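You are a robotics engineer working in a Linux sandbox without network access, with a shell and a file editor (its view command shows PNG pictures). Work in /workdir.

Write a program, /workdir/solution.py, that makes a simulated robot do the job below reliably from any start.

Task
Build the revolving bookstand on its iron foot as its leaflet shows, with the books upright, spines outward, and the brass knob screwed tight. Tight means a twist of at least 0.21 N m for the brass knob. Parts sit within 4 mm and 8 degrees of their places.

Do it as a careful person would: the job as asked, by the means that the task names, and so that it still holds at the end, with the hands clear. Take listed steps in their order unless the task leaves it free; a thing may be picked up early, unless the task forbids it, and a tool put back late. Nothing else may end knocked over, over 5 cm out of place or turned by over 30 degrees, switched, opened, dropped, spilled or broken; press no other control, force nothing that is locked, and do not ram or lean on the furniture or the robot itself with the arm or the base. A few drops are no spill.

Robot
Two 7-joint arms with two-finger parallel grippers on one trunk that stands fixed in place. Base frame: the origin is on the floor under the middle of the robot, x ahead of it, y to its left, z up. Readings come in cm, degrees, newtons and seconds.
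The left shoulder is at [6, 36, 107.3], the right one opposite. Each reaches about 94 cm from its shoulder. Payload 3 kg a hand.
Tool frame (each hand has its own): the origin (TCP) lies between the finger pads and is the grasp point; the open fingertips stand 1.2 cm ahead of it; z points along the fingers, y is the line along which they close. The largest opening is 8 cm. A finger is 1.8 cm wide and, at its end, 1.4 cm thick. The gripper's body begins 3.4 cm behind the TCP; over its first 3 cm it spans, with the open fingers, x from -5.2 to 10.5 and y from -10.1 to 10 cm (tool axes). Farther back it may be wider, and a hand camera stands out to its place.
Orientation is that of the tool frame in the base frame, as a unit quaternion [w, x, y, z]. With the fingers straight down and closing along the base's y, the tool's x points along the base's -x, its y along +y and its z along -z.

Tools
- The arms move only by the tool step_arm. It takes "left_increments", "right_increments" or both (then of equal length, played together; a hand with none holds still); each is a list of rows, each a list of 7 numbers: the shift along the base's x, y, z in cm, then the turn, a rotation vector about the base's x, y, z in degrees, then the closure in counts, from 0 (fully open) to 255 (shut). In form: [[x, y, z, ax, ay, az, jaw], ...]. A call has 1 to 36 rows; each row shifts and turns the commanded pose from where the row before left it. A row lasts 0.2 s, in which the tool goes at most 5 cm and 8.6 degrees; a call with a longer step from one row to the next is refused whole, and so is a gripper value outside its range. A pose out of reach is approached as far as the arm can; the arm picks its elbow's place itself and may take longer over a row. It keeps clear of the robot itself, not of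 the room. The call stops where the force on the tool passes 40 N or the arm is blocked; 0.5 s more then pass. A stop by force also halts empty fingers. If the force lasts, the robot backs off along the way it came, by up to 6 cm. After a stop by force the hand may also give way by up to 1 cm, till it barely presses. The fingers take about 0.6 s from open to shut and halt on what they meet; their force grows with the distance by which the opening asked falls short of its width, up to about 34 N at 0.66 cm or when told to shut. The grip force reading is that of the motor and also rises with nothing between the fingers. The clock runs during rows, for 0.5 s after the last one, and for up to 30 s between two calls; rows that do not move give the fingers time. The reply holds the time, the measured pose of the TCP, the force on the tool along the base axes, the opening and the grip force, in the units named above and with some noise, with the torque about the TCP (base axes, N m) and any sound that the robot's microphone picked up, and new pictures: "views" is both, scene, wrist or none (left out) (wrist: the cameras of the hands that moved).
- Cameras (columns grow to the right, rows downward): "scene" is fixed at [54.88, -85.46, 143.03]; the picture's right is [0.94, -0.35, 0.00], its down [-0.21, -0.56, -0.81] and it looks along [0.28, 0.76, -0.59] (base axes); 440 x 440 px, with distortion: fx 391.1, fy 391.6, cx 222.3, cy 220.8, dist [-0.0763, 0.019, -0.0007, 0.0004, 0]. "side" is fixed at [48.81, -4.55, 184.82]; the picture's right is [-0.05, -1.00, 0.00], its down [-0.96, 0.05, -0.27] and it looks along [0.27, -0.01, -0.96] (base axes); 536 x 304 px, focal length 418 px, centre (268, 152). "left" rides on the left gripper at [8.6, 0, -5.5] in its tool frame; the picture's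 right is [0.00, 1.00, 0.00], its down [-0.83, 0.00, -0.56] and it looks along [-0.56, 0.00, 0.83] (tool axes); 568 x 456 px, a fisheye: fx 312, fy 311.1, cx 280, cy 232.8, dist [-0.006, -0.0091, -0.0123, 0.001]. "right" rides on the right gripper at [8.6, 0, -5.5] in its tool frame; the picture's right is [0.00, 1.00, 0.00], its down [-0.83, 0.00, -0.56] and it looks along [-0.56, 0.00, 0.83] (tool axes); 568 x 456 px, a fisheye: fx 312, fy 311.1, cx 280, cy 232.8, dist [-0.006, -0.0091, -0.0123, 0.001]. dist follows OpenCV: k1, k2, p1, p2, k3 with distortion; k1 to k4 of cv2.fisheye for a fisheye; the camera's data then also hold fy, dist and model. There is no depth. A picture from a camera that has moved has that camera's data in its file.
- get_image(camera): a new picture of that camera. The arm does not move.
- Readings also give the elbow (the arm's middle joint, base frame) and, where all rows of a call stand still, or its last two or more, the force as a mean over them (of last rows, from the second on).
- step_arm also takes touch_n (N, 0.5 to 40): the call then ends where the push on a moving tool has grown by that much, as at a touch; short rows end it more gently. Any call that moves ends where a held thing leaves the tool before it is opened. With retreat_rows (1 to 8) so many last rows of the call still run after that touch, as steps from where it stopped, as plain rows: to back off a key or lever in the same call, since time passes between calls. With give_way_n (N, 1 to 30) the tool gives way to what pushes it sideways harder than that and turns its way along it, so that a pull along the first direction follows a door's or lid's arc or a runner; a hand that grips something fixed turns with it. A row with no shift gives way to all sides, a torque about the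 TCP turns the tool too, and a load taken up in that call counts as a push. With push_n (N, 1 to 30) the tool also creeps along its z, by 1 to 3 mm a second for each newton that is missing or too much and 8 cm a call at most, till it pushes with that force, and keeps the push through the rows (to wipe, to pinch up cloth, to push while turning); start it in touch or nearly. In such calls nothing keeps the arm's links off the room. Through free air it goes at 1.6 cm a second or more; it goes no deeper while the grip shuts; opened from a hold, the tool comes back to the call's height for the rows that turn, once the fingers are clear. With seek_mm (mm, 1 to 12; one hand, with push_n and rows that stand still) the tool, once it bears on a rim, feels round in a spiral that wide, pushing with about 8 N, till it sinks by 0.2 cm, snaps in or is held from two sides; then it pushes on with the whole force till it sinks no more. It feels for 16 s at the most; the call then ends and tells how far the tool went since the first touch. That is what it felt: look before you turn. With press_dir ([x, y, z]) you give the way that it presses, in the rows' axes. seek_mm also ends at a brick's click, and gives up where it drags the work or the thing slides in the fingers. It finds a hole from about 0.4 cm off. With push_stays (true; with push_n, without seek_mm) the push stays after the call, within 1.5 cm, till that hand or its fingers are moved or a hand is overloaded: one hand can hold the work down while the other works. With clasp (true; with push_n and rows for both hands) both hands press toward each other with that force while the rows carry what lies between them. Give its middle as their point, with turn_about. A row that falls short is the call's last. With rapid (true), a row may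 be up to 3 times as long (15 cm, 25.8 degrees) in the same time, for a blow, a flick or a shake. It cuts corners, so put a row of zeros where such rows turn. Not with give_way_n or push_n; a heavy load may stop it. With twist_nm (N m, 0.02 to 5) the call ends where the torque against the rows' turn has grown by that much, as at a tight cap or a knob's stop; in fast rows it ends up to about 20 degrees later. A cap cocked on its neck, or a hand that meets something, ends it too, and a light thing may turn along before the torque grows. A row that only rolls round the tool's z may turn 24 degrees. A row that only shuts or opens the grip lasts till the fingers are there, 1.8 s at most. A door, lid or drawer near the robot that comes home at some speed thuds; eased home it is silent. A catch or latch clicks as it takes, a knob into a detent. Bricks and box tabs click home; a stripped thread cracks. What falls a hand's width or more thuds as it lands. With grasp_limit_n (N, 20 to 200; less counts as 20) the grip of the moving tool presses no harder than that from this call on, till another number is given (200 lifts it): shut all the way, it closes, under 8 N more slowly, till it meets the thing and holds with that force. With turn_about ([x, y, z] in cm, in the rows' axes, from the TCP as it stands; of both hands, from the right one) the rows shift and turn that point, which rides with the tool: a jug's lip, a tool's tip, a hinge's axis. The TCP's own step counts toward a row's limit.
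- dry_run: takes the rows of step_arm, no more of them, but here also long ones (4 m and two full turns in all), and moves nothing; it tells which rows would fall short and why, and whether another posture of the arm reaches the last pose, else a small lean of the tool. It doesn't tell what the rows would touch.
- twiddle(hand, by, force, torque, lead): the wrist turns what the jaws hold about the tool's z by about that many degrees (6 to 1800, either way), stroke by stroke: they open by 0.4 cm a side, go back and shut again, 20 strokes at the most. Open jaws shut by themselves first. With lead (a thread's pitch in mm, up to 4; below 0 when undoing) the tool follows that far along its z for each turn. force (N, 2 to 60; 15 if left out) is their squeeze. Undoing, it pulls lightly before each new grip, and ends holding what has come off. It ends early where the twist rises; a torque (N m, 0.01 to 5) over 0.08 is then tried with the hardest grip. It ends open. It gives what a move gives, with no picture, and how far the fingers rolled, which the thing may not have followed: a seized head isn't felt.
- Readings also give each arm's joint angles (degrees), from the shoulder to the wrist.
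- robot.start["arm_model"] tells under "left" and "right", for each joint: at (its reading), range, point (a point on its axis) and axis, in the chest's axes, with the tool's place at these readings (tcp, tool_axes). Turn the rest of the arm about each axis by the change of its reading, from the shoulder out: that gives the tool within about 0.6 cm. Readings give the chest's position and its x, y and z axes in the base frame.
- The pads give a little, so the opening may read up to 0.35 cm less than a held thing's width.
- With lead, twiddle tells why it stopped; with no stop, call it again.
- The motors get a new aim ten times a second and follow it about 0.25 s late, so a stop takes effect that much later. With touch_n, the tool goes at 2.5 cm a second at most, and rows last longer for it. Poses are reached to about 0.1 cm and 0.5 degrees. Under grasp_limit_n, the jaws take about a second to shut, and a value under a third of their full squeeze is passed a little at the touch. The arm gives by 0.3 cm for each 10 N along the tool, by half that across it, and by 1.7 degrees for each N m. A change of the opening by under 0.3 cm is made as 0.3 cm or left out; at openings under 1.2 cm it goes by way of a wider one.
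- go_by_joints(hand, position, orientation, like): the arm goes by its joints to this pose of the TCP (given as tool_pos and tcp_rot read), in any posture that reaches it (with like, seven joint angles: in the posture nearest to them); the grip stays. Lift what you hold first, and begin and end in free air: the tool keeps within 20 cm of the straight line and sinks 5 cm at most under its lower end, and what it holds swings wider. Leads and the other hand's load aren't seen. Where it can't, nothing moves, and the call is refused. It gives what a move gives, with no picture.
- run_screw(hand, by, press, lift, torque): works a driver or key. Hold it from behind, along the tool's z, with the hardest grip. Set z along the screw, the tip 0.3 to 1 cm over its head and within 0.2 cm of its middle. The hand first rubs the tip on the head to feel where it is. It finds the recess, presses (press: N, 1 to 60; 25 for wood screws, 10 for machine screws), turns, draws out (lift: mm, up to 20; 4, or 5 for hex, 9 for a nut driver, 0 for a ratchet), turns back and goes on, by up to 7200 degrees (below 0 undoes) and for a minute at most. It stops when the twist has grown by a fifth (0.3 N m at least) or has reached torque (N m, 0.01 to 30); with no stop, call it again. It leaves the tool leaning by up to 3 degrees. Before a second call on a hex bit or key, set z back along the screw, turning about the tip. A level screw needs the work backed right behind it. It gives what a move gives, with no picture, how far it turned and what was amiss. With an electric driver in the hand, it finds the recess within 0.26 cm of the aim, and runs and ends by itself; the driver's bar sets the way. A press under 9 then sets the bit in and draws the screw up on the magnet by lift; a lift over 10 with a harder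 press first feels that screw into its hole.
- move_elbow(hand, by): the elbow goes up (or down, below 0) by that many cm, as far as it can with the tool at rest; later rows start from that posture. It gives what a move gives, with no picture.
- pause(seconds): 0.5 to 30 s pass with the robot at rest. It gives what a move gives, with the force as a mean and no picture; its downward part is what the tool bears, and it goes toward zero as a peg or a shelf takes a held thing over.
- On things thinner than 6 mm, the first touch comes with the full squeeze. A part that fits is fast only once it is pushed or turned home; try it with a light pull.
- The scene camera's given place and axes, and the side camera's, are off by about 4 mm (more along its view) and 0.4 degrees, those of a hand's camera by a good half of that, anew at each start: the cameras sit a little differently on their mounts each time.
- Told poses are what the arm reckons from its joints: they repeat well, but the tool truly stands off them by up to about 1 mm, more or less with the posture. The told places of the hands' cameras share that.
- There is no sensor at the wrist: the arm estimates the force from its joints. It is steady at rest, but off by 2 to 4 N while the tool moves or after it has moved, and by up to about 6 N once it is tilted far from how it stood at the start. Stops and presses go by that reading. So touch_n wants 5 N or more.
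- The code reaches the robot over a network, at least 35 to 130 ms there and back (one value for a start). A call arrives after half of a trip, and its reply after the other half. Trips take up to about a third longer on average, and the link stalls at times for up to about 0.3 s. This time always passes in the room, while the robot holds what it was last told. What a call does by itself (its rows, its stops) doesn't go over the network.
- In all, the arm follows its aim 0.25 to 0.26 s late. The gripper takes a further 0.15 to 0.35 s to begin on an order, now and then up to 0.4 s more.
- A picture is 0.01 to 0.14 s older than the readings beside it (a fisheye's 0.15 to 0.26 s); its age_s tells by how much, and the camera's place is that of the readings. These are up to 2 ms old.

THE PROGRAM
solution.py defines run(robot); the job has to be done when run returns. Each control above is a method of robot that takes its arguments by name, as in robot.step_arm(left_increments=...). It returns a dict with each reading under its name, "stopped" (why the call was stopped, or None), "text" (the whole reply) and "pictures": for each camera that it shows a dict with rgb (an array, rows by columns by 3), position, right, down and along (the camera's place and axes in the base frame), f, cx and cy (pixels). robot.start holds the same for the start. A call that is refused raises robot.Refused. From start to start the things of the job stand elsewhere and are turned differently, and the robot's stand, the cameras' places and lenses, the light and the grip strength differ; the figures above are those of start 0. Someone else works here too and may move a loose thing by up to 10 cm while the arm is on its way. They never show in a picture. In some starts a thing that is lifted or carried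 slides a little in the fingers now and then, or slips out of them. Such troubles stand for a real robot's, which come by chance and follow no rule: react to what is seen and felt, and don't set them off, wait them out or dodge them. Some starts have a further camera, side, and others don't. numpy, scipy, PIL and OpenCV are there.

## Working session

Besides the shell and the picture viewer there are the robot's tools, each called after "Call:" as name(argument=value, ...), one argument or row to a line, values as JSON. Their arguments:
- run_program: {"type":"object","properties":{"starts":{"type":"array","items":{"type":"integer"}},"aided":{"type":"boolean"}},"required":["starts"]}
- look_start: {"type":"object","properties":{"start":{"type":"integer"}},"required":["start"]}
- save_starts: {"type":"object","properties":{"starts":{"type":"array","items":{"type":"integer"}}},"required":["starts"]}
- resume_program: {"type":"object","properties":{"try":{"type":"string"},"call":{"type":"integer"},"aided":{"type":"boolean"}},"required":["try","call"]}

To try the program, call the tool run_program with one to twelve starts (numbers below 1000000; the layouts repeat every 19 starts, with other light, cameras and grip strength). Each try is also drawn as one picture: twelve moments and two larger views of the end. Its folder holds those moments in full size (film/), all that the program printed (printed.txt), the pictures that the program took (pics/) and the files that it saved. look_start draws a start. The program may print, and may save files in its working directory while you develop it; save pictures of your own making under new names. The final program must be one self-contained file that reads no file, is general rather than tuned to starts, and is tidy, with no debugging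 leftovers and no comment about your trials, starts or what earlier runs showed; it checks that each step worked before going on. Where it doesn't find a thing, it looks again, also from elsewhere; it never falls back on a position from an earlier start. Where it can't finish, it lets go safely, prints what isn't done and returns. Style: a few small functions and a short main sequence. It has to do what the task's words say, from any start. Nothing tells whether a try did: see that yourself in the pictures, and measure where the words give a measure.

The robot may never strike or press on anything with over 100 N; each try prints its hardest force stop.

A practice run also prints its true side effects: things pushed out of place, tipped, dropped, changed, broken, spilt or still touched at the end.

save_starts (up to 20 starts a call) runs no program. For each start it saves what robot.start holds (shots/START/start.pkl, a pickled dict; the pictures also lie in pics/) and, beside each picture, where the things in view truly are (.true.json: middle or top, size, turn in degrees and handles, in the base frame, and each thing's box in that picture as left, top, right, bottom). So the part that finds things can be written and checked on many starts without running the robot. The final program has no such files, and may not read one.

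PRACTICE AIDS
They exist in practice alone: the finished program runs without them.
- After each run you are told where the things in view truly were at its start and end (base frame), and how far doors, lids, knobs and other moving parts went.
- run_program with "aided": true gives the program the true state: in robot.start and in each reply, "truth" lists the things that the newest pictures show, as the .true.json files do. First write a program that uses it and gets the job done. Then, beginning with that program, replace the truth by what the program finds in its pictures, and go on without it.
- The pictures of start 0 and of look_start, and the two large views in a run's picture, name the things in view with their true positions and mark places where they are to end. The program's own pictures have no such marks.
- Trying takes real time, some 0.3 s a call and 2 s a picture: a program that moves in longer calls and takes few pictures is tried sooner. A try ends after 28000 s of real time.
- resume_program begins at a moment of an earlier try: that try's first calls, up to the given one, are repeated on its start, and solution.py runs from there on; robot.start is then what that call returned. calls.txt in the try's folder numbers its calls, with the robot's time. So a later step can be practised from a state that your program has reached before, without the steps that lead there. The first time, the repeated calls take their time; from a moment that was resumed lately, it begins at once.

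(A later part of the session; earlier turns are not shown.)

```bash
cd /workdir && cat src/g_plan.py src/i_hands.py
```

```text
# ---------------------------------------------------------------- planning

# A way to hold a part: the point between the pads, whether they close along its x rather than its y, its
# width there, the hand's leans relative to it, what speaks against it, and whether it serves to put the part
# in its place. The fingers may also come down at a slant to the part, which swings about the pivot as they shut.
Hold = collections.namedtuple("Hold", "point crosswise width leans cost final slants pivot", defaults=(False, (0,), 0))
SLIGHT, ANY = range(-30, 31, 15), range(-180, 180, 15)
HOLDS = {
    "foot": [Hold((0, 0, 3.7), False, 1.2, SLIGHT, 0, True)],
    "shelf": [Hold((0, 0, 11.55), False, 1.76, SLIGHT, 0, True), Hold((0, 0, 8.5), False, 3, ANY, 3)],
    "top": [Hold((0, 0, 2.4), False, 4, SLIGHT, 0, True)],
    "knob": [Hold((0, 0, 1.35), False, 3, [0], 0, True), Hold((0, 0, 1.1), False, 3, ANY, 1)],
    "divider": [Hold((0, 0, 9.4), False, 0.8, SLIGHT, 0, True, (0, -6.5, 6.5))]
    + [Hold((x, 0, z), not x, 0.8 if x else 5.6, ANY, 1) for x in (0, 2.2) for z in (4.75, 8.6)],
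    "post": [Hold((0, 0, 9), False, 1.2, ANY, 0, True)]
    + [Hold((0, 0, z), False, 1.2, ANY, (12 - z) / 4, z > 7, (0, -22, 22, -45, 45), z) for z in (7.8, 6.4, 4.8, 2)],
    "book": [Hold((2.45, 0, 7), False, 3, [0], 0, True), Hold((0, 0, 6.4), False, 3, SLIGHT, 0.5)]
    + [Hold((x, 0, z), not x, 3 if x else 5.5, ANY, 1) for x in (-1.7, 0, 1.7) for z in (1.1, 3.8, 6.5)],
}
GAP, TIPS, LIFT, BACKED = 1.3, 0.6, 2.1, shift(z=-3.5)
Grasps = collections.namedtuple("Grasps", "poses widths approaches spreads costs final")
Goal = collections.namedtuple("Goal", "poses entry relief costs place barred", defaults=(0, None, ()))
Plan = collections.namedtuple("Plan", "cost part arm grasp width approach spread pose goal")
Drag = collections.namedtuple("Drag", "part arm touch poses")


@functools.cache
def hand_cloud(opening):
    boxes = hand_boxes(opening)
    return np.float32(np.vstack([box_points(*box, spacing) for box, spacing in zip(boxes, [0.9, 1, 0.9, 2, 2] + [0.6] * 6)]))


@functools.cache
def grasps_of(kind):
    """The hand's poses in the part's frame."""
    shape, found = SHAPES[kind], []
    for hold in HOLDS[kind]:
        for yaw, lean, slant in itertools.product((0, 180)[:1 + (kind == "book" or hold.point[0] > 0)], hold.leans, hold.slants):
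            grasp = hand_pose(*hold.point, yaw + 90 * hold.crosswise, lean)
            approach = shift(z=hold.pivot) @ turn(x=slant) @ shift(z=-hold.pivot) @ grasp
            spread = round(hold.width + 2 * abs(approach[1, 3]) + abs(slant) / 14, 1)
            if not inside(carry_points(inverse(grasp), shape.sparse), hand_boxes(hold.width + GAP)[:5], 0.3).any():
                found.append((grasp, hold.width, approach, spread, hold.cost + spread - hold.width, hold.final))
    return Grasps(*map(np.array, zip(*found)))


@functools.lru_cache(100)
def heights_of(shape, pose):
    """The height of the bench with this one shape on it."""
    points = carry_points(np.reshape(pose, (4, 4)), shape.cloud)
    heights = np.float32(np.where(GRID[..., 0] > TABLE_BACK, BASKET, TABLE))
    np.maximum.at(heights, cells_of(points), np.float32(points[:, 2]))
    return heights


def disc(radius):
    return cv2.getStructuringElement(cv2.MORPH_ELLIPSE, (2 * round(radius / CELL) + 1,) * 2)


class Relief:
    """The height of the bench and of all that is on it, widened by a margin."""

    def __init__(self, parts, margin):
        heights = np.max([heights_of(part.shape, tuple(part.pose.flat)) for part in [*parts, Part("table", np.eye(4))]], 0)
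        self.widened = functools.cache(lambda extra: cv2.dilate(heights, disc(margin + extra)))
        self.heights = self.widened(0)

    def clearance(self, poses, cloud, extra=0):
        gaps, heights = [np.zeros(0)], self.widened(extra)
        for first in range(0, len(poses), 100):
            points = carry_points(np.float32(poses[first:first + 100]), cloud)
            gaps.append((points[..., 2] - heights[cells_of(points)]).min(1))
        return np.concatenate(gaps)

    def under_wrist(self, arm, hands):
        points = arm.wrist_points(hands)
        return (points[..., 2] - self.widened(3.5)[cells_of(points)]).min(-1)


def lifts(hands, width, relief):
    """How far the hands, open round a part of that width, have to be raised to clear the relief."""
    return np.maximum(0.13 - relief.clearance(hands, hand_cloud(width + GAP)), 0)


def rate(arms, goal, grasps, wanted):
    """For each arm, pose of the goal and wanted grasp, how awkward that is (inf: impossible)."""
    hands = goal.poses[:, None] @ grasps.poses
    lean, skew = 180 - tilt_of(hands), np.abs(hands[..., 2, 1])
    costs = grasps.costs + lean / 15 + 8 * skew
    fine = (lean < 62) & (skew < np.where(np.isclose(grasps.approaches[:, 2, 1], 0), 0.55, 0.15)) & wanted
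    if goal.place:
        fine &= grasps.final
    if goal.entry[:2].any():
        outward = unit(hands[..., :2, 0]) @ unit(goal.entry[:2])
        fine, costs = fine & (outward > 0.3), costs + 3 * (1 - outward)
    reached = np.array([fine & (arm not in goal.barred) for arm in arms])
    for arm, these in zip(arms, reached):
        for before, after in ((np.eye(4), np.eye(4)), (np.eye(4), BACKED), (shift(*goal.entry), np.eye(4))):
            these[these] = arm.reaches(before @ hands[these] @ after)
        these[these] = goal.relief.under_wrist(arm, hands[these]) > 0
    for width in set(grasps.widths):
        these = reached.any(0) & (grasps.widths == width)
        lift = lifts(hands[these], width, goal.relief)
        reserve = 0.05 if goal.place else np.abs(hands[these][:, 2, :3]) @ (0.9, 0, 1.22) - 0.2
        costs[these] += np.where(lift <= reserve, 1.5 * lift, np.inf)
        these &= np.isfinite(costs)
        costs[these] += 3 * (goal.relief.clearance(hands[these], hand_cloud(width + GAP)[::4], 1) < -3)
        if goal.entry[:2].any():
            costs[these] += np.where(goal.relief.clearance(shift(*goal.entry) @ hands[these], hand_cloud(width)) > 0.5, 0, np.inf)
    return np.where(reached, [costs + np.maximum(-arm.sign * hands[..., 1, 3], 0) / 15 for arm in arms], np.inf)


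def options(arms, kind, goal, grasps, wanted=True):
    """Rates the goal's poses and those that make no difference. Returns the best costs and which of the latter they are for."""
    poses = goal.poses[:, None] @ symmetries(kind)
    costs = rate(arms, goal._replace(poses=poses.reshape(-1, 4, 4)), grasps, wanted).reshape(len(arms), *poses.shape[:2], len(grasps.poses))
    return costs.min(2) + np.reshape(goal.costs, (-1, 1)), costs.argmin(2)


def ways_to_take(arms, kind, poses, relief, wanted=True):
    grasps = grasps_of(kind)
    return options(arms, kind, Goal(poses, UP, relief), grasps._replace(poses=grasps.approaches, widths=grasps.spreads), wanted)


def plan_move(arms, part, relief, goals, stations, luck):
    """The first hop of the cheapest way to bring the part to one of the goals, if need be by
    putting it down at stations and taking it anew. luck varies the choice."""
    grasps = grasps_of(part.kind)
    taking, first_variants = ways_to_take(arms, part.kind, part.pose[None], relief)
    wanted = np.isfinite(taking).any((0, 1))
    targets = [(goal, pose) for goal in goals + stations for pose in goal.poses]
    count = sum(len(goal.poses) for goal in goals)
    if not wanted.any() or not count:
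        return None
    wanted |= bool(stations) & (grasps.spreads == grasps.widths)
    leaving, variants = map(np.hstack, zip(*(options(arms, part.kind, goal, grasps, wanted) for goal in goals + stations)))
    costs = leaving.copy()
    costs[:, count:] = np.inf
    for _ in range(3):
        onward = (leaving[:, count:] + costs.min(1, keepdims=True)).min((0, 2), keepdims=True)
        costs[:, count:] = leaving[:, count:] + onward + 10
    costs += taking + luck(taking.shape) + luck((len(targets), 1))
    if not np.isfinite(costs).any():
        return None
    arm, target, grasp = np.unravel_index(costs.argmin(), costs.shape)
    (goal, pose), turns = targets[target], symmetries(part.kind)
    part.pose = part.pose @ turns[first_variants[arm, 0, grasp]]
    return Plan(costs.min(), part, arms[arm], *(column[grasp] for column in grasps[:4]), pose @ turns[variants[arm, target, grasp]], goal)


def touches(part, relief):
    """Poses of the shut hand with its tips on top of the part and all else clear; the most central and upright first."""
    own, middle = Relief([part], CELL), part.middle()
    spots = carry_points(part.pose, np.maximum(np.abs(part.shape.inner) - (0.8, 0.8, 0), 0) * np.sign(part.shape.inner))[:, :2]
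    spots = spots[np.unique(np.round((spots - middle[:2]) / 1.3), axis=0, return_index=True)[1]]
    hands = np.array([hand_pose(0, 0, 0, yaw, lean) for yaw in range(0, 360, 15) for lean in (0, -10, 10, -20, 20, -30, 30, -45, 45)])
    hands[:, :3, 3] = -1.22 * hands[:, :3, 2] + 0.9 * np.sign(hands[:, 2:3, 0].round(2)) * hands[:, :3, 0]
    hands = np.vstack([shift(*spot, own.heights[cells_of(spot)]) @ hands for spot in spots])
    hands = hands[relief.clearance(hands, hand_cloud(TIPS)) > 0.3]
    hands = hands[own.clearance(hands, hand_cloud(TIPS)) > -0.25]
    return hands[np.argsort(length(hands[:, :2, 3] - middle[:2]) - tilt_of(hands) / 20)]


def plan_drag(arms, part, relief, floor, luck):
    """A way to slide the part, under the fingertips, to where it is easier to take. It has to keep clear of the floor's relief."""
    ways = [sign * unit(part.pose[:2, 2]) for sign in (1, -1)] if part.kind == "post" else ROUND[::2]
    moves = [(way * span, yaw) for way in ways for span in (3, 6, 9, 13) for yaw in ((0, -45, 45) if part.shape.period else (0,))]
    centred, shares = shift(*-part.middle()) @ part.pose, np.linspace(0, 1, 11)
    paths = np.array([[shift(*part.middle()) @ shift(*share * move) @ turn(z=share ** 2 * yaw) @ centred for share in shares] for move, yaw in moves])
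    gaps = floor.clearance(paths.reshape(-1, 4, 4), part.shape.sparse).reshape(len(paths), -1)
    ends = np.r_[part.pose[None], paths[:, -1]]
    middles = (ends @ shift(z=part.shape.height / 2))[:, :3, 3]
    free = np.r_[True, (gaps[:, 1:].min(1) > min(gaps[0, 0], 0) - 0.1) & (gaps[:, 4:].min(1) > -0.2) & (middles[1:, 0] > min(61, middles[0, 0]))]
    room = CELL * ndimage.distance_transform_edt(relief.heights < MAT + 4)[cells_of(middles)]
    worth = np.where(free, 0.2 * np.minimum(room, 11) - 0.3 * np.maximum(middles[:, 0] - 78, 0) - 0.06 * length(middles - middles[0]), -np.inf)
    costs = ways_to_take(arms, part.kind, ends[free], relief)[0]
    worth[free] += np.log1p(200 * np.exp(-costs / 2).sum((0, 2))) * (relief.clearance(ends[free], part.shape.sparse) > -0.2)
    worth, hands = worth[1:] - worth[0] + 0.2 * luck(len(paths)), touches(part, relief)
    for path in paths[np.argsort(-worth)[:np.sum(worth > 0.2)]]:
        for arm in sorted(arms, key=lambda arm: -arm.sign * middles[0, 1]):
            fine = inverse(part.pose) @ hands
            for pose in path[::-1]:
                fine = fine[arm.reaches(pose @ fine) & (relief.under_wrist(arm, pose @ fine) > 0)]
                fine = fine[relief.clearance(pose @ fine, hand_cloud(TIPS)) > 0.3]
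            if len(fine):
                return Drag(part, arm, fine[min(int(luck(1)[0]), len(fine) - 1)], inverse(part.pose) @ path)
    return None


def heights_over(arm, poses, cloud, relief):
    """A path's heights: one hump that clears the relief, with ramps to either side."""
    gaps = np.minimum(relief.clearance(poses, cloud), relief.under_wrist(arm, poses))
    needs = ndimage.maximum_filter1d(poses[:, 2, 3] - gaps + LIFT, 5, mode="nearest")
    needs[[0, -1]] = np.maximum(needs, poses[:, 2, 3])[[0, -1]]
    hump = np.minimum(np.maximum.accumulate(needs), np.maximum.accumulate(needs[::-1])[::-1])
    return (hump - 2 * np.abs(np.subtract(*np.indices((len(hump),) * 2)))).max(1)


def risk_of(middles):
    """How bad it would be if a load fell anywhere along this path: the worse the higher it is, and the nearer the table's edge."""
    x, _, z = middles.T
    return np.sum((z - z.min() + 3) * (0.04 + 0.4 * np.exp((55 - x) / 3.5))) + 0.2 * z.max()


def plan_route(arm, end, relief):
    """Poses that take the hand and its load from above where they are to above end."""
    start, cloud = arm.aim, hand_cloud(round(arm.opening, 1))
    straight = arm.between(start, end, 1)
    middle, routes = straight[(len(straight) - 1) // 2], []
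    vias = [hand_pose(*middle[:3, 3], yaw_of(middle @ FINGERS_DOWN))]
    if arm.load:
        cloud = np.float32(np.r_[cloud, carry_points(arm.hold, arm.load.shape.sparse)])
        vias += [shift(*(start - end)[:2, 3] * share + (x, y)) @ middle
                 for share in (-0.3, 0, 0.3) for x in range(-12, 13, 4) for y in (-8, 0, 8)]
    for path in [[start, end]] + [[start, via, end] for via in vias]:
        poses = arm.drawn_in(np.vstack([start[None]] + [arm.between(one, other, 1.2) for one, other in zip(path, path[1:])]))
        heights = heights_over(arm, poses, cloud, relief)
        poses[:, 2, 3] = heights if arm.load else np.maximum(heights, poses[:, 2, 3])
        cost = 0.1 * len(poses) + 0.5 * len(path) + 10 * np.sqrt(np.sum(~arm.reaches(poses, -0.5)))
        if arm.load:
            cost += risk_of((poses @ inverse(arm.pose) @ shift(*arm.load.middle()))[:, :3, 3])
        routes.append((cost, poses))
    poses = arm.drawn_in(min(routes, key=lambda route: route[0])[1])
    return poses[0], np.r_[poses[2:-1:2 if arm.load else 3], poses[-1:]]


# ---------------------------------------------------------------- handling

TAKEN = (0.1, 0.03, 0.003, 0.3, 1, 0.5)
HELD = (0.02, 0.03, 0.003, 0.3, 1, 0.5)
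SWUNG = (0.3, 0.05, 0.3, 2, 5, 2)
ROCKING = (0.1, 0.1, 0.1, 3, 3, 2)
SLIDES = np.array([shift(z=-down) for down in (0, *np.arange(0.2, 2.1, 0.1))])

# A shelf that is pushed askew has to be let back at this stride: if it drops, it throws the posts out.
EASY = 0.1

# A book's front corner goes past its neighbour's spine first, and then keeps close to it to miss the post.
WAY_IN = [(4.8, -0.4, 13), (3, -0.4, 13), (3, 0.05, 13), (2.9, 0.2, 0), (2.3, 0.2, 0), (1.2, 0, 0), (0, 0, 0)]


def pick(bench, plan):
    """Take hold of the part, after a last look. Tells whether it was still as the plan had it."""
    arm, part, before, colour = plan.arm, plan.part, plan.part.pose, plan.part.colour
    lift = lifts(part.pose @ plan.approach[None], plan.spread, bench.relief([part]))[0]
    arm.grip(plan.spread + GAP)
    bench.travel(arm, shift(z=lift) @ part.pose @ plan.approach @ BACKED)
    view = bench.confirm(arm, part)
    if part.kind == "book":
        read_book(part, [view], bench.parts)
        name_colours(bench.all("book"))
    hand = shift(z=lift) @ part.pose @ plan.approach
    if part.colour != colour or not part.is_at(before, 1, 10) or lifts(hand[None], plan.spread, bench.relief([part], 0)) > 0.2:
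        return False
    arm.move(hand @ BACKED, hand, touch_n=8)
    if length(arm.pose[:3, 3] - hand[:3, 3]) > 0.45:
        raise Trouble(f"the fingers met something on their way to the {part}")
    arm.grip(0)
    if not -0.5 < arm.opening - plan.width < 0.3:
        bench.ghosts.append(Part(part.kind, part.pose))
        raise Trouble(f"the fingers missed the {part}")
    part.pose = part.pose @ plan.approach @ inverse(plan.grasp)
    look_at_grip(bench, arm, part)
    arm.load, arm.hold, arm.source = part, inverse(arm.pose) @ part.pose, part.pose
    return True


def drag(bench, plan):
    """Press the fingertips lightly on a part that is hemmed in, and slide it out."""
    arm, part, before = plan.arm, plan.part, plan.part.pose
    arm.grip(TIPS)
    bench.travel(arm, part.pose @ plan.touch @ BACKED)
    bench.confirm(arm, part)
    if part.is_at(before, 0.7, 7):
        hands = part.pose @ plan.poses @ plan.touch
        arm.go(hands[0] @ BACKED, shift(z=0.4) @ hands[0], touch_n=8)
        arm.move(shift(z=-0.3) @ hands[0], stride=EASY, touch_n=6)
        hands = shift(z=min(arm.pose[2, 3] - hands[0, 2, 3] - 0.08, 0.2)) @ hands
        arm.move(hands[0], stride=EASY)
        arm.go(hands, stride=0.4, pace=3, touch_n=12)
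        arm.go(shift(z=0.8) @ arm.aim, shift(z=0.8) @ arm.aim @ BACKED, stride=0.8)
        part.pose = part.pose @ plan.poses[-1]
        bench.confirm(arm, part)


def look_at_grip(bench, arm, part):
    """Find out how the fingers have taken the part, which they have drawn to their middle."""
    hold = inverse(arm.pose) @ part.pose
    hold[1, 3] -= carry_points(inverse(arm.pose), part.middle()[None])[0, 1]
    guesses = [arm.pose @ shift(x, y) @ hold for x in (0, -0.15, 0.15, -0.3, 0.3, -0.5, 0.5) for y in (0, -0.12, 0.12)]
    refit(part, guesses, [arm.view()], bench.parts, TAKEN, arm.pose)


def look_at_load(bench, arm):
    """Find out how the load sits in the fingers: it may have slid, and swung as it did."""
    view, part, swung = arm.view(), arm.load, arm.load.twin()
    refit(part, SLIDES @ part.pose, [view], bench.parts, HELD, arm.pose, 0.1)
    if part.support < 0.55:
        guesses = np.vstack([SLIDES[::2] @ arm.pose @ shift(x) @ turn(y=swing) @ arm.hold for x in (0, -0.3, 0.3) for swing in (0, -6, 6)])
        refit(swung, guesses, [view], [other for other in bench.parts if other is not part], SWUNG, arm.pose)
        if swung.support > part.support + 0.1:
            part.pose, part.support = swung.pose, swung.support
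    arm.hold = inverse(arm.pose) @ part.pose
    return view


def carry(bench, arm, pose):
    """Lift the load clear, and take it to the pose."""
    arm.go(nudged(arm.aim, np.r_[LIFT * (arm.load.pose[:3, 2] if tilt_of(arm.load.pose) < 15 else UP), 0, 0, 0]), stride=1)
    look_at_load(bench, arm)
    bench.travel(arm, pose @ inverse(arm.hold))


def release(arm, gap=GAP):
    """Open the fingers a little and back off."""
    width, arm.load = arm.opening, None
    arm.grip(width + gap)
    arm.go(arm.aim @ BACKED, stride=1.5)


def set_down(bench, arm, pose):
    """Lower the load, which hangs just above the pose, till it rests, and let go."""
    part = arm.load
    look_at_load(bench, arm)
    hand = pose @ inverse(arm.hold)
    hand = shift(z=min(lifts(hand[None], round(arm.opening, 1), bench.relief([part], 0))[0], 1.4)) @ hand
    arm.move(shift(z=0.4) @ hand, touch_n=8)
    arm.move(shift(z=-0.1) @ hand, stride=0.3, touch_n=8)
    release(arm)
    part.pose = pose
    bench.confirm(arm, part)


def steer(arm, pose):
    """Bring the load's lower end to the pose, as closely as the sticking joints allow."""
    arm.aim = arm.pose
    arm.move(pose @ inverse(arm.hold), touch_n=8)
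    for _ in range(3):
        error = (pose - arm.load.pose)[:2, 3]
        if length(error) > 0.03 and not arm.stopped:
            arm.move(shift(*0.6 * error) @ arm.aim)


def sight(bench, arm, base):
    """Look at the load and at what it goes on in one picture, so that the camera's errors cancel."""
    view = look_at_load(bench, arm)
    if arm.load.support < POSSIBLE:
        raise Trouble(f"the {arm.load} has shifted in the fingers")
    if base.kind == "shelf" and bench.follow_stand([view]) < SURE:
        if bench.follow_stand([view], bench.landmark().pose @ turn(z=-12) @ spins(3, 25)) < LIKELY:
            raise Trouble("the stand isn't where it was")


def height_over(bench, arm, base, seat):
    """How far the load stands above its seat. The shelf rocks if the load bears on it."""
    rocked, view = Part(base.kind, base.pose), arm.view()
    if arm.load.kind in ("divider", "post"):
        fit([rocked], [view], [part for part in bench.parts if part is not base], ROCKING)
    return (inverse(rocked.pose @ seat) @ arm.load.pose)[2, 3], view


def insert(bench, arm, place, seat):
    """Lower the load into its seat, which is given in the frame of the part below. After a miss, look
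    again and try a little to the side. A divider that tips the shelf has met the outer end of its slot.
    A load that twice meets the rim at the same wrong height is nearer to the camera than was thought, or farther."""
    part, base = arm.load, bench.base(place)
    sight(bench, arm, base)
    arm.go(base.pose @ seat @ shift(z=place.entry[2] - 0.4) @ inverse(arm.hold), touch_n=8)
    height, inward = np.inf, np.zeros(2)
    for offset in np.r_[SPIRAL[:1], SPIRAL[:11]] * (0.04 if part.kind in ("divider", "post") else 0.08):
        sight(bench, arm, base)
        if part.kind == "top":
            arm.move(base.pose @ seat @ shift(z=place.depth + 0.5) @ inverse(arm.hold), touch_n=6)
        steer(arm, shift(*offset + inward) @ base.pose @ seat @ shift(z=place.depth + 0.15))
        home, before = shift(z=-place.depth - 0.05) @ arm.aim, height
        for stride in (0.2, EASY):
            arm.move(home, stride=stride, touch_n=6)
            height, view = height_over(bench, arm, base, seat)
            if height < 0.3 or (part.kind == "knob" and height < place.depth - 0.2):
                return
            if height > place.depth - 0.25:
                break
        if part.kind == "divider":
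            inward += unit((base.pose - part.pose)[:2, 3]) * (0.08 if height < 0.7 else -0.4 * length(inward))
        if abs(height - before) < 0.1 and 0.2 < abs(height - place.depth) < 0.45 and part.kind != "top":
            ray = part.pose[:3, 3] - view.eye
            part.pose = shift(*ray / ray[2] * (place.depth - height)) @ part.pose
            arm.hold = inverse(arm.pose) @ part.pose
        arm.move(shift(z=(base.pose @ seat)[2, 3] + place.depth + 0.5 - part.pose[2, 3]) @ arm.aim, stride=EASY)
    raise Trouble(f"the {part} doesn't go into its place")


def slide_in(bench, arm, place, seat):
    """Slide the held book into its bay as far as there is room for the fingers."""
    shelf, corner = bench.one("shelf"), shift(-2.73, 1.48)
    way = seat @ np.array([corner @ shift(x, y, place.entry[2]) @ turn(z=yaw) for x, y, yaw in WAY_IN]) @ inverse(corner)
    for _ in range(3):
        sight(bench, arm, shelf)
        steer(arm, shelf.pose @ way[0])
        hands = shelf.pose @ way @ inverse(arm.hold)
        if arm.move(hands[1:], stride=0.3, pace=2.5, touch_n=8):
            return arm.move(shift(z=0.12 - place.entry[2]) @ hands[-1], stride=EASY)
        arm.move(hands[0], stride=EASY, pace=1)
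    raise Trouble(f"the {arm.load} doesn't go into its bay")


def push_home(bench, book, place):
    """Push a book that sticks out of its bay in by the spine, with the fingers shut."""
    shelf = bench.one("shelf")
    out = (inverse(shelf.pose @ place.pose) @ book.pose)[0, 3]
    for lean in (15, 10, 5):
        tip = hand_pose(3.68 + lean / 60, 0, 5.5, 180, lean)
        hands = shelf.pose @ place.pose @ np.array([shift(x) @ tip for x in (0, out + 0.9)])
        arms = [arm for arm in bench.arms if arm.reaches(hands, 0.5).all()]
        if arms:
            break
    else:
        raise Trouble(f"the {book} is out of reach")
    arm = min(arms, key=lambda arm: length(arm.aim[:3, 3] - hands[0, :3, 3]))
    arm.grip(TIPS)
    bench.travel(arm, shelf.pose @ place.pose @ shift(out + 0.9) @ tip)
    arm.move(shelf.pose @ place.pose @ tip, stride=0.25, touch_n=12)
    arm.move(nudged(arm.aim, np.r_[0.6 * (shelf.pose @ place.pose)[:3, 0], 0, 0, 0]), stride=EASY)
    arm.go(*(shelf.pose @ place.pose @ shift(out + 0.9, 0, lift) @ tip for lift in (0, 4)), stride=1.5)
    bench.check(arm, book, place)


def steady_stand(bench, arm):
    """Put a fingertip against the top plate's edge, near a corner, so that the stand can't turn with the knob."""
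    hands = bench.one("top").pose @ QUARTERS @ shift(-7.7, -6, 0.6) @ turn(z=20) @ hand_pose(-1.5, -4.5, 0, 0, 45)
    hand = hands[np.argmin(arm.sign * hands[:, 1, 2])]
    arm.grip(8)
    bench.travel(arm, hand @ shift(z=-10), alone=False)
    arm.go(hand @ shift(z=-1.5), touch_n=7)
    arm.move(hand, stride=0.2, touch_n=7)


def screw_on(bench, arm, place):
    """Start the held knob on its thread, unless it is on it already, and run it down till it is tight."""
    knob, shelf, helper = arm.load, bench.one("shelf"), next(other for other in bench.arms if other is not arm)
    if not knob.is_at(shelf.pose @ place.pose, 0.6, 8):
        hands = shelf.pose @ place.pose @ shift(*place.entry) @ spins(15) @ inverse(arm.hold)
        wound = max(hands, key=lambda hand: arm.coordinates(hand)[5] + 999 * arm.reaches(hand))
        carry(bench, arm, wound @ arm.hold)
        insert(bench, arm, place, place.pose @ turn(z=yaw_of(inverse(shelf.pose) @ knob.pose)))
        arm.move([arm.aim @ turn(z=angle) for angle in (100, 200, 290)], push_n=4, twist_nm=0.3)
    arm.load = None
    steady_stand(bench, helper)
    for _ in range(4):
        arm.read(bench.robot.twiddle(hand=arm.side, by=1080, lead=1.25, torque=0.28))
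        bench.tight = "rose to the torque" in (arm.stopped or "")
        if bench.tight:
            break
    arm.aim, knob.pose = arm.pose, shelf.pose @ place.pose
    release(arm)
    helper.go(helper.aim @ shift(z=-10), stride=1)
    bench.surveyed = False
```

```bash
cd /workdir && cat src/a_base.py src/b_shapes.py src/d_arm.py
```

```text
"""Build the revolving bookstand with two arms and their hand cameras.

Lengths are in cm and angles in degrees, in the base frame; poses are 4 x 4 matrices.
"""
import collections
import contextlib
import functools
import itertools

import cv2
import numpy as np
from scipy import linalg, ndimage, optimize, spatial
from scipy.spatial.transform import Rotation


class Trouble(Exception):
    """A step didn't go as planned."""


class Slip(Trouble):
    def __init__(self, part):
        super().__init__(f"the {part} slipped out of the fingers")
        self.part = part


# ---------------------------------------------------------------- geometry

def shift(x=0.0, y=0.0, z=0.0):
    pose = np.eye(4)
    pose[:3, 3] = x, y, z
    return pose


def turn(x=0.0, y=0.0, z=0.0):
    """The pose of a rotation vector."""
    pose = np.eye(4)
    pose[:3, :3] = Rotation.from_rotvec([x, y, z], degrees=True).as_matrix()
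    return pose


def spins(step, stop=360):
    return np.array([turn(z=angle) for angle in np.arange(0, stop, step)])


def carry_points(pose, points):
    return points @ np.swapaxes(pose[..., :3, :3], -1, -2) + pose[..., None, :3, 3]


def nudged(pose, step):
    """The pose shifted by step[:3] and turned about its own origin by step[3:]."""
    moved = turn(*step[3:]) @ pose
    moved[:3, 3] = pose[:3, 3] + step[:3]
    return moved


def step_between(start, end):
    spin = Rotation.from_matrix(end[:3, :3] @ start[:3, :3].T)
    return np.r_[end[:3, 3] - start[:3, 3], spin.as_rotvec(degrees=True)]


def length(vectors):
    return np.linalg.norm(vectors, axis=-1)


def unit(vectors):
    return vectors / np.maximum(length(vectors), 1e-9)[..., None]


def dot(a, b):
    return np.sum(a * b, axis=-1)


def wrap(angle, period=360):
    return (angle + period / 2) % period - period / 2


def tilt_of(pose):
    return np.degrees(np.arccos(np.clip(pose[..., 2, 2], -1, 1)))


def yaw_of(pose):
    return np.degrees(np.arctan2(pose[..., 1, 0] - pose[..., 0, 1], pose[..., 0, 0] + pose[..., 1, 1]))


def levelled(pose):
    """The pose rolled about its z till its y lies level."""
    return pose @ turn(z=np.degrees(np.arctan2(pose[2, 1], pose[2, 0])))


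UP = np.array([0.0, 0.0, 1.0])
FINGERS_DOWN = np.diag([-1.0, 1.0, -1.0, 1.0])
inverse = np.linalg.inv


def hand_pose(x, y, z, yaw=0.0, pitch=0.0):
    """Fingers down and the camera looking towards yaw; pitch leans the fingertips that way too."""
    return shift(x, y, z) @ turn(z=yaw) @ turn(y=-pitch) @ FINGERS_DOWN


# ---------------------------------------------------------------- shapes

TABLE, MAT, BASKET, TABLE_BACK = 74.05, 74.9, 84.0, 95.3
ROUND = np.array([(np.cos(a), np.sin(a)) for a in np.radians(np.arange(0, 360, 15))])
SPIRAL = np.array([np.sqrt(index) * ROUND[9 * index % 24] for index in range(14)])
SQUARE = np.array([(1, 1), (-1, 1), (-1, -1), (1, -1)], float)


def patch(xs, ys, zs):
    return np.stack(np.meshgrid(xs, ys, zs), -1).reshape(-1, 3).astype(float)


def box_points(middle, half, spacing):
    """Points all over the faces of a box."""
    grid = patch(*(np.linspace(-h, h, int(2 * h / spacing) + 2) for h in half))
    return middle + grid[(np.abs(grid) >= half).any(1)]


def inside(points, boxes, margin=0.0):
    x, y, z = np.moveaxis(points, -1, 0)
    return np.any([(abs(x - middle[0]) < half[0] + margin) & (abs(y - middle[1]) < half[1] + margin)
                   & (abs(z - middle[2]) < half[2] + margin) for middle, half in boxes], 0)


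class Shape:
    """A part's edges, points on its surface, and boxes inside it that hide what lies behind.

    A body is an outline, scaled by a profile of (size, height) from bottom to top. A line is a further
    edge, with the normals of the faces beside it. The part looks the same after each turn by period."""

    def __init__(self, period, bodies, lines=(), only_lines=False):
        self.period, self.edges, self.cloud, self.cores = period, [], [], []
        for outline, profile in bodies:
            self.add_body(outline, np.array([(0, profile[0][1]), *profile, (0, profile[-1][1])], float))
        if only_lines:
            self.edges.clear()
        for line in lines:
            self.add_edge(*np.array(line, float), True)
        self.points, self.tangents, self.one_face, self.other_face, self.sharp, self.weights = (
            np.array(column) for column in zip(*self.edges))
        self.cloud, self.cores = np.vstack(self.cloud), np.array(self.cores)
        self.height, self.radius = self.cloud[:, 2].max(), length(self.cloud - self.cloud.mean(0)).max()
        self.sparse = self.cloud[np.unique(np.round(self.cloud / 0.6), axis=0, return_index=True)[1]]
        self.inner = np.vstack([middle + patch(*(np.linspace(-h, h, int(4 * h) + 4)[1:-1] for h in half))
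                                for middle, half in self.cores])
        self.flips = np.array([np.eye(4), turn(z=180), *(shift(z=self.height) @ [turn(x=180), turn(y=180)])])

    def add_edge(self, start, end, one_face, other_face, sharp=False):
        span = length(end - start)
        count = int(np.ceil(span / 0.6))
        for share in (np.arange(count) + 0.5) / max(count, 1):
            self.edges.append((start + share * (end - start), unit(end - start), one_face, other_face,
                               sharp or one_face @ other_face < 0.6, span / count))

    def add_body(self, outline, profile):
        mesh = np.array([np.c_[size * outline, np.full(len(outline), z)] for size, z in profile])
        ahead = np.roll(mesh, -1, 1)
        faces = unit(np.cross(ahead[1:] - mesh[:-1], mesh[1:] - ahead[:-1]))
        for i, k in np.ndindex(faces.shape[:2]):
            if i:
                self.add_edge(mesh[i, k], ahead[i, k], faces[i - 1, k], faces[i, k])
            if profile[i + 1, 1] > profile[i, 1]:
                self.add_edge(mesh[i, k], mesh[i + 1, k], faces[i, k - 1], faces[i, k])
            quad = np.array([[mesh[i, k], ahead[i, k]], [mesh[i + 1, k], ahead[i + 1, k]]])
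            across, along = (int(length(np.diff(quad, axis=axis)).max() / 0.22) + 2 for axis in (1, 0))
            self.cloud.append(np.linspace(*np.linspace(quad[:, 0], quad[:, 1], across, axis=1), along).reshape(-1, 3))
        inner = outline.max(0) * (1 if len(outline) == 4 else 0.68)
        for (size, low), (next_size, high) in zip(profile, profile[1:]):
            if high > low + 0.3:
                self.cores.append([(0, 0, (low + high) / 2), (*inner * min(size, next_size), (high - low) / 2)])

    def outline(self, pose, eye):
        """Points, tangents and lengths of the edges that face the eye."""
        sight = carry_points(inverse(pose), eye[None]) - self.points
        one, other = dot(self.one_face, sight) > 0, dot(self.other_face, sight) > 0
        shown = np.where(self.sharp, one | other, one != other)
        return carry_points(pose, self.points[shown]), self.tangents[shown] @ pose[:3, :3].T, self.weights[shown]

    def resting(self, pose, floor=MAT):
        return shift(z=floor - pose[2, 3] - (self.cloud @ pose[2, :3]).min()) @ pose


def rim(outline, height):
    """The lines round a hole."""
    corners = np.c_[outline, np.full(len(outline), height)]
    return [(start, end, UP, UP) for start, end in zip(corners, np.roll(corners, -1, 0))]


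def slab(width, thickness, height, *lines):
    return Shape(180, [(SQUARE * [width / 2, thickness / 2], [(1, 0), (1, height)])], *lines)


QUARTERS, RACK = spins(90), (-6.45, -2.15, 2.15, 6.45)
SOCKETS = [line for quarter in QUARTERS for outline in (SQUARE * [2.85, 0.44] + [4.5, 1.1], ROUND * 0.41 + 6.6)
           for line in rim(outline @ quarter[:2, :2].T, 1.38)]
SHAPES = {
    "table": Shape(180, [(SQUARE, [(1, -1), (1, 0)])], rim(SQUARE * [21, 48.5], 0)),
    "mat": slab(32.8, 81.9, MAT - TABLE),
    "divider rack": slab(16.9, 7.6, 1.25, [line for x in RACK for line in rim(SQUARE * [0.48, 2.9] + [x, 0], 1.25)]),
    "post rack": slab(16.9, 4, 1.33, [line for x in RACK for line in rim(ROUND * 0.46 + [x, 0], 1.33)]),
    "shelf": Shape(90, [(SQUARE, [(7.48, 0), (7.48, 1.38), (1.48, 1.38), (1.48, 10), (0.88, 10), (0.88, 11.75), (0.74, 12)]),
                        (ROUND, [(0.38, 12), (0.38, 13.35)])], SOCKETS),
    "top": Shape(90, [(SQUARE, [(7.48, 0), (7.48, 0.78), (1.98, 0.78), (1.98, 2.16)])], rim(SQUARE * 0.95, 2.16)),
    "foot": Shape(0, [(ROUND, [(6.18, 0), (6.18, 0.5), (4.53, 1.75), (4.53, 2), (0.58, 2), (0.58, 4.85), (0.4, 5.08)])]),
    "stand": slab(16.8, 16.8, 10.8),
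    "mouth": slab(7.8, 5.6, 1),
    "clearing": slab(20, 20, 1),
    "book": slab(5.45, 2.95, 7.6),
    "divider": slab(5.55, 0.78, 9.46),
    "post": Shape(0, [(ROUND, [(0.3, 0), (0.39, 0.1), (0.39, 0.9), (0.64, 0.9), (0.64, 1.8), (0.51, 2.1), (0.62, 4.6),
                               (0.52, 8.15), (0.64, 8.45), (0.64, 9.4)])]),
    "knob": Shape(0, [(ROUND, [(1.49, 0), (1.49, 1.4), (0.65, 1.69), (0.58, 2.16), (0.85, 2.74), (0.71, 3.1), (0.16, 3.56)])]),
}


def hand_boxes(opening):
    """The hand as boxes (middle, half size) in its tool frame."""
    boxes = [[(0, 0, -7), (2.1, 10.3, 3.6)], [(-3.7, 0, -6.7), (1.6, 2, 2.1)], [(8.95, 0, -6.9), (1.75, 1.3, 1.95)],
             [(0, 0, -12.2), (3.2, 8.9, 3.6)], [(0, 0, -15), (4.6, 4.6, 4.7)]]
    for side in (1, -1):
        for out, z, half in ((0.75, 0.2, (0.9, 0.75, 1.02)), (1.4, -1.4, (1, 0.8, 0.6)), (1.75, -2.7, (1.1, 0.95, 0.7))):
            boxes.append([(0, side * (opening / 2 + out), z), half])
    return np.array(boxes)


class Part:
    def __init__(self, kind, pose):
        self.kind, self.shape, self.pose, self.colour = kind, SHAPES[kind], pose, None
        self.support, self.seen, self.misfits = 0.0, 0.0, np.zeros((4, 4))

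    def __str__(self):
        return f"{self.colour} {self.kind}" if self.colour else self.kind

    def twin(self, pose=None):
        twin = Part(self.kind, self.pose if pose is None else pose)
        twin.shape = self.shape
        return twin

    def middle(self):
        return self.pose[:3, 3] + self.pose[:3, 2] * self.shape.height / 2

    def cloud(self):
        return carry_points(self.pose, self.shape.cloud)

    def overlaps(self, other):
        """Whether the two would be inside each other."""
        small, large = sorted((self, other), key=lambda part: len(part.shape.inner))
        points = carry_points(inverse(large.pose) @ small.pose, small.shape.inner)
        return inside(points, large.shape.cores, 0.4 * (small.kind == large.kind == "post")).mean() > 0.25

    def is_at(self, pose, distance, angle):
        """Whether the part has this pose, or one that looks the same."""
        if length(self.middle() - pose[:3, 3] - pose[:3, 2] * self.shape.height / 2) > distance:
            return False
        turns = inverse(pose) @ self.pose @ symmetries(self.kind)
        return ((tilt_of(turns) < angle) & (np.abs(yaw_of(turns)) < (angle if self.shape.period else 180))).any()


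@functools.cache
def symmetries(kind):
    """The changes of a part's pose that make no difference."""
    shape = SHAPES[kind]
    if kind in ("book", "divider"):
        return shape.flips[:1 if kind == "book" else 4]
    return spins(shape.period or 15)


# ---------------------------------------------------------------- arms

class Arm:
    """One arm: where it can go, and moves that keep track of its commanded pose."""

    UPPER, FORE, FORE_BEND, WRIST_OFFSET, WRIST_TO_TCP = 32.66, 39.28, 12.1, 8.8, 21.04

    def __init__(self, robot, side):
        self.robot, self.side = robot, side
        self.sign = 1 if side == "left" else -1
        model = robot.start["arm_model"][side]
        self.shoulder = np.add(robot.start["chest position"], model["point"][0])
        self.roll_range = model["range"][6]
        self.jaw, self.mount, self.heard = 0, np.eye(4), False
        self.load = self.hold = self.source = None
        self.read(robot.start)
        self.aim = self.pose

    def read(self, reply):
        w, x, y, z = reply[self.side + "_tcp_rot"]
        self.pose = shift(*reply[self.side + "_tool_pos"])
        self.pose[:3, :3] = Rotation.from_quat([x, y, z, w]).as_matrix()
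        self.opening = reply[self.side + "_opening"]
        self.wound_up = abs(reply[self.side + "_joint angles"][2]) > 45
        self.stopped = reply["stopped"] or ("out of reach" if "hand out of reach" in reply["text"] else None)
        self.heard |= "heard: thud" in reply["text"]
        if self.load:
            self.load.pose = self.pose @ self.hold

    def links(self, poses):
        """With the elbow up: the wrist as seen from the shoulder, and the ways that the links on either side of it run."""
        fingers = poses[..., :3, 2]
        flange = poses[..., :3, 3] - self.WRIST_TO_TCP * fingers - self.shoulder
        forearm = unit(flange * [1, 1, 0]) - 0.6 * UP
        for _ in range(4):
            outward = unit(forearm - dot(forearm, fingers)[..., None] * fingers)
            wrist = flange - self.WRIST_OFFSET * outward
            span = length(wrist)
            cosine = (span ** 2 + self.FORE ** 2 - self.UPPER ** 2) / (2 * span * self.FORE)
            slope = np.arcsin(wrist[..., 2] / span) - np.arccos(np.clip(cosine, -1, 1)) - np.radians(self.FORE_BEND)
            forearm = unit(wrist * [1, 1, 0]) * np.cos(slope)[..., None] + UP * np.sin(slope)[..., None]
        return wrist, forearm, outward

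    def wrist_points(self, poses):
        """Points under the bulk of the wrist, which hangs low when the hand leans."""
        wrist, forearm, outward = self.links(poses)
        axle = np.cross(outward, poses[..., :3, 2])
        return self.shoulder - 6 * UP + np.stack([wrist + side * axle - back * forearm for side in (-8, 0, 8) for back in (0, 8)], -2)

    def posture(self, poses):
        """The wrist's distance from the shoulder, its bend and its roll."""
        wrist, forearm, outward = self.links(poses)
        bend = np.degrees(np.arccos(np.clip(dot(forearm, poses[..., :3, 2]), -1, 1)))
        roll = np.degrees(np.arctan2(-dot(outward, poses[..., :3, 1]), -dot(outward, poses[..., :3, 0])))
        middle = np.mean(self.roll_range)
        return length(wrist), bend, middle + wrap(self.sign * roll - middle)

    def reaches(self, poses, reserve=0.7):
        span, bend, roll = self.posture(poses)
        (low, high), spare = self.roll_range, 8 + 2 * np.maximum(32 - bend, 0)
        return (span < self.UPPER + self.FORE - reserve) & (bend > 14) & (roll > low + spare) & (roll < high - spare)

    def drawn_in(self, poses):
        """The poses, those that are too far away shifted towards the shoulder."""
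        poses = poses.copy()
        for _ in range(2):
            wrist = self.links(poses)[0]
            poses[:, :2, 3] -= unit(wrist[:, :2]) * np.maximum(length(wrist) + 0.35 - self.UPPER - self.FORE, 0)[:, None]
        return poses

    def coordinates(self, pose):
        """Position, lean and yaw of a hand pose, the yaw unwound as the wrist has to take it."""
        upright, (x, y, _) = pose @ FINGERS_DOWN, pose[:3, 3] - self.shoulder
        rolled, middle = np.degrees(np.arctan2(y, x)) + self.sign * np.array([self.posture(pose)[2], np.mean(self.roll_range)])
        rough = rolled if abs(wrap(yaw_of(upright) - rolled)) < 90 else middle
        lean = unit(np.cross(UP, upright[:3, 2]))[:2] * tilt_of(upright)
        return np.r_[pose[:3, 3], lean, rough + wrap(yaw_of(upright) - rough)]

    def between(self, start, end, stride=2.5, pace=7.5):
        """Poses from start to end, a row apart."""
        first, last = self.coordinates(start), self.coordinates(end)
        count = int(np.ceil(max(length((last - first)[:3]) / stride, length((last - first)[3:]) / pace, 1)))
        steps = np.linspace(first, last, count + 1)[1:]
        leans = Rotation.from_rotvec(steps[:, 3:] * [1, 1, 0], degrees=True)
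        poses = np.tile(np.eye(4), (count, 1, 1))
        poses[:, :3, :3] = (leans * Rotation.from_rotvec(steps[:, 3:] * UP, degrees=True)).as_matrix()
        poses[:, :3, 3] = steps[:, :3]
        return poses @ FINGERS_DOWN

    def rows(self, legs, stride, pace):
        rows, last = [], self.aim
        for leg in legs:
            poses = np.reshape(leg, (-1, 4, 4))
            for waypoint in [*poses, poses[-1]]:
                for pose in self.between(last, waypoint, stride, pace):
                    rows.append([*map(float, step_between(last, pose)), self.jaw])
                    last = pose
        return rows, last

    def move(self, *legs, stride=3.5, pace=7.5, **options):
        """Go along the legs, each one pose or several, with a short halt after each; stride and pace
        are a row's longest shift and turn. Tells whether the hand got to the end."""
        rows, end = self.rows(legs or [self.aim], stride, pace)
        for first in range(0, len(rows), 36):
            self.read(self.robot.step_arm(**{self.side + "_increments": rows[first:first + 36]}, **options))
            if self.stopped:
                break
        off = length(step_between(self.pose, end).reshape(2, 3))
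        self.aim = self.pose if self.stopped or (off > (0.12, 0.7)).any() else end
        if self.load and self.opening < 0.3:
            lost, self.load = self.load, None
            raise Slip(lost)
        return not self.stopped and (off < (0.7, 3)).all()

    def go(self, *legs, **options):
        if not self.move(*legs, **options):
            raise Trouble(f"the {self.side} hand didn't get through ({self.stopped})")

    def unwind(self):
        """Bring the elbow back over the shoulder, with the hand where it is."""
        x, y, z, w = Rotation.from_matrix(self.pose[:3, :3]).as_quat().tolist()
        with contextlib.suppress(self.robot.Refused):
            self.read(self.robot.go_by_joints(hand=self.side, position=self.pose[:3, 3].tolist(),
                                              orientation=[w, x, y, z], like=[-16, -18, 0, 140, 0, 58, -16]))
        self.aim = self.pose

    def grip(self, opening):
        self.jaw = int(np.clip(round(255 * (1 - opening / 8)), 0, 255))
        self.move()

    def view(self):
        return View(self.robot.get_image(camera=self.side)["pictures"][self.side], self)
```

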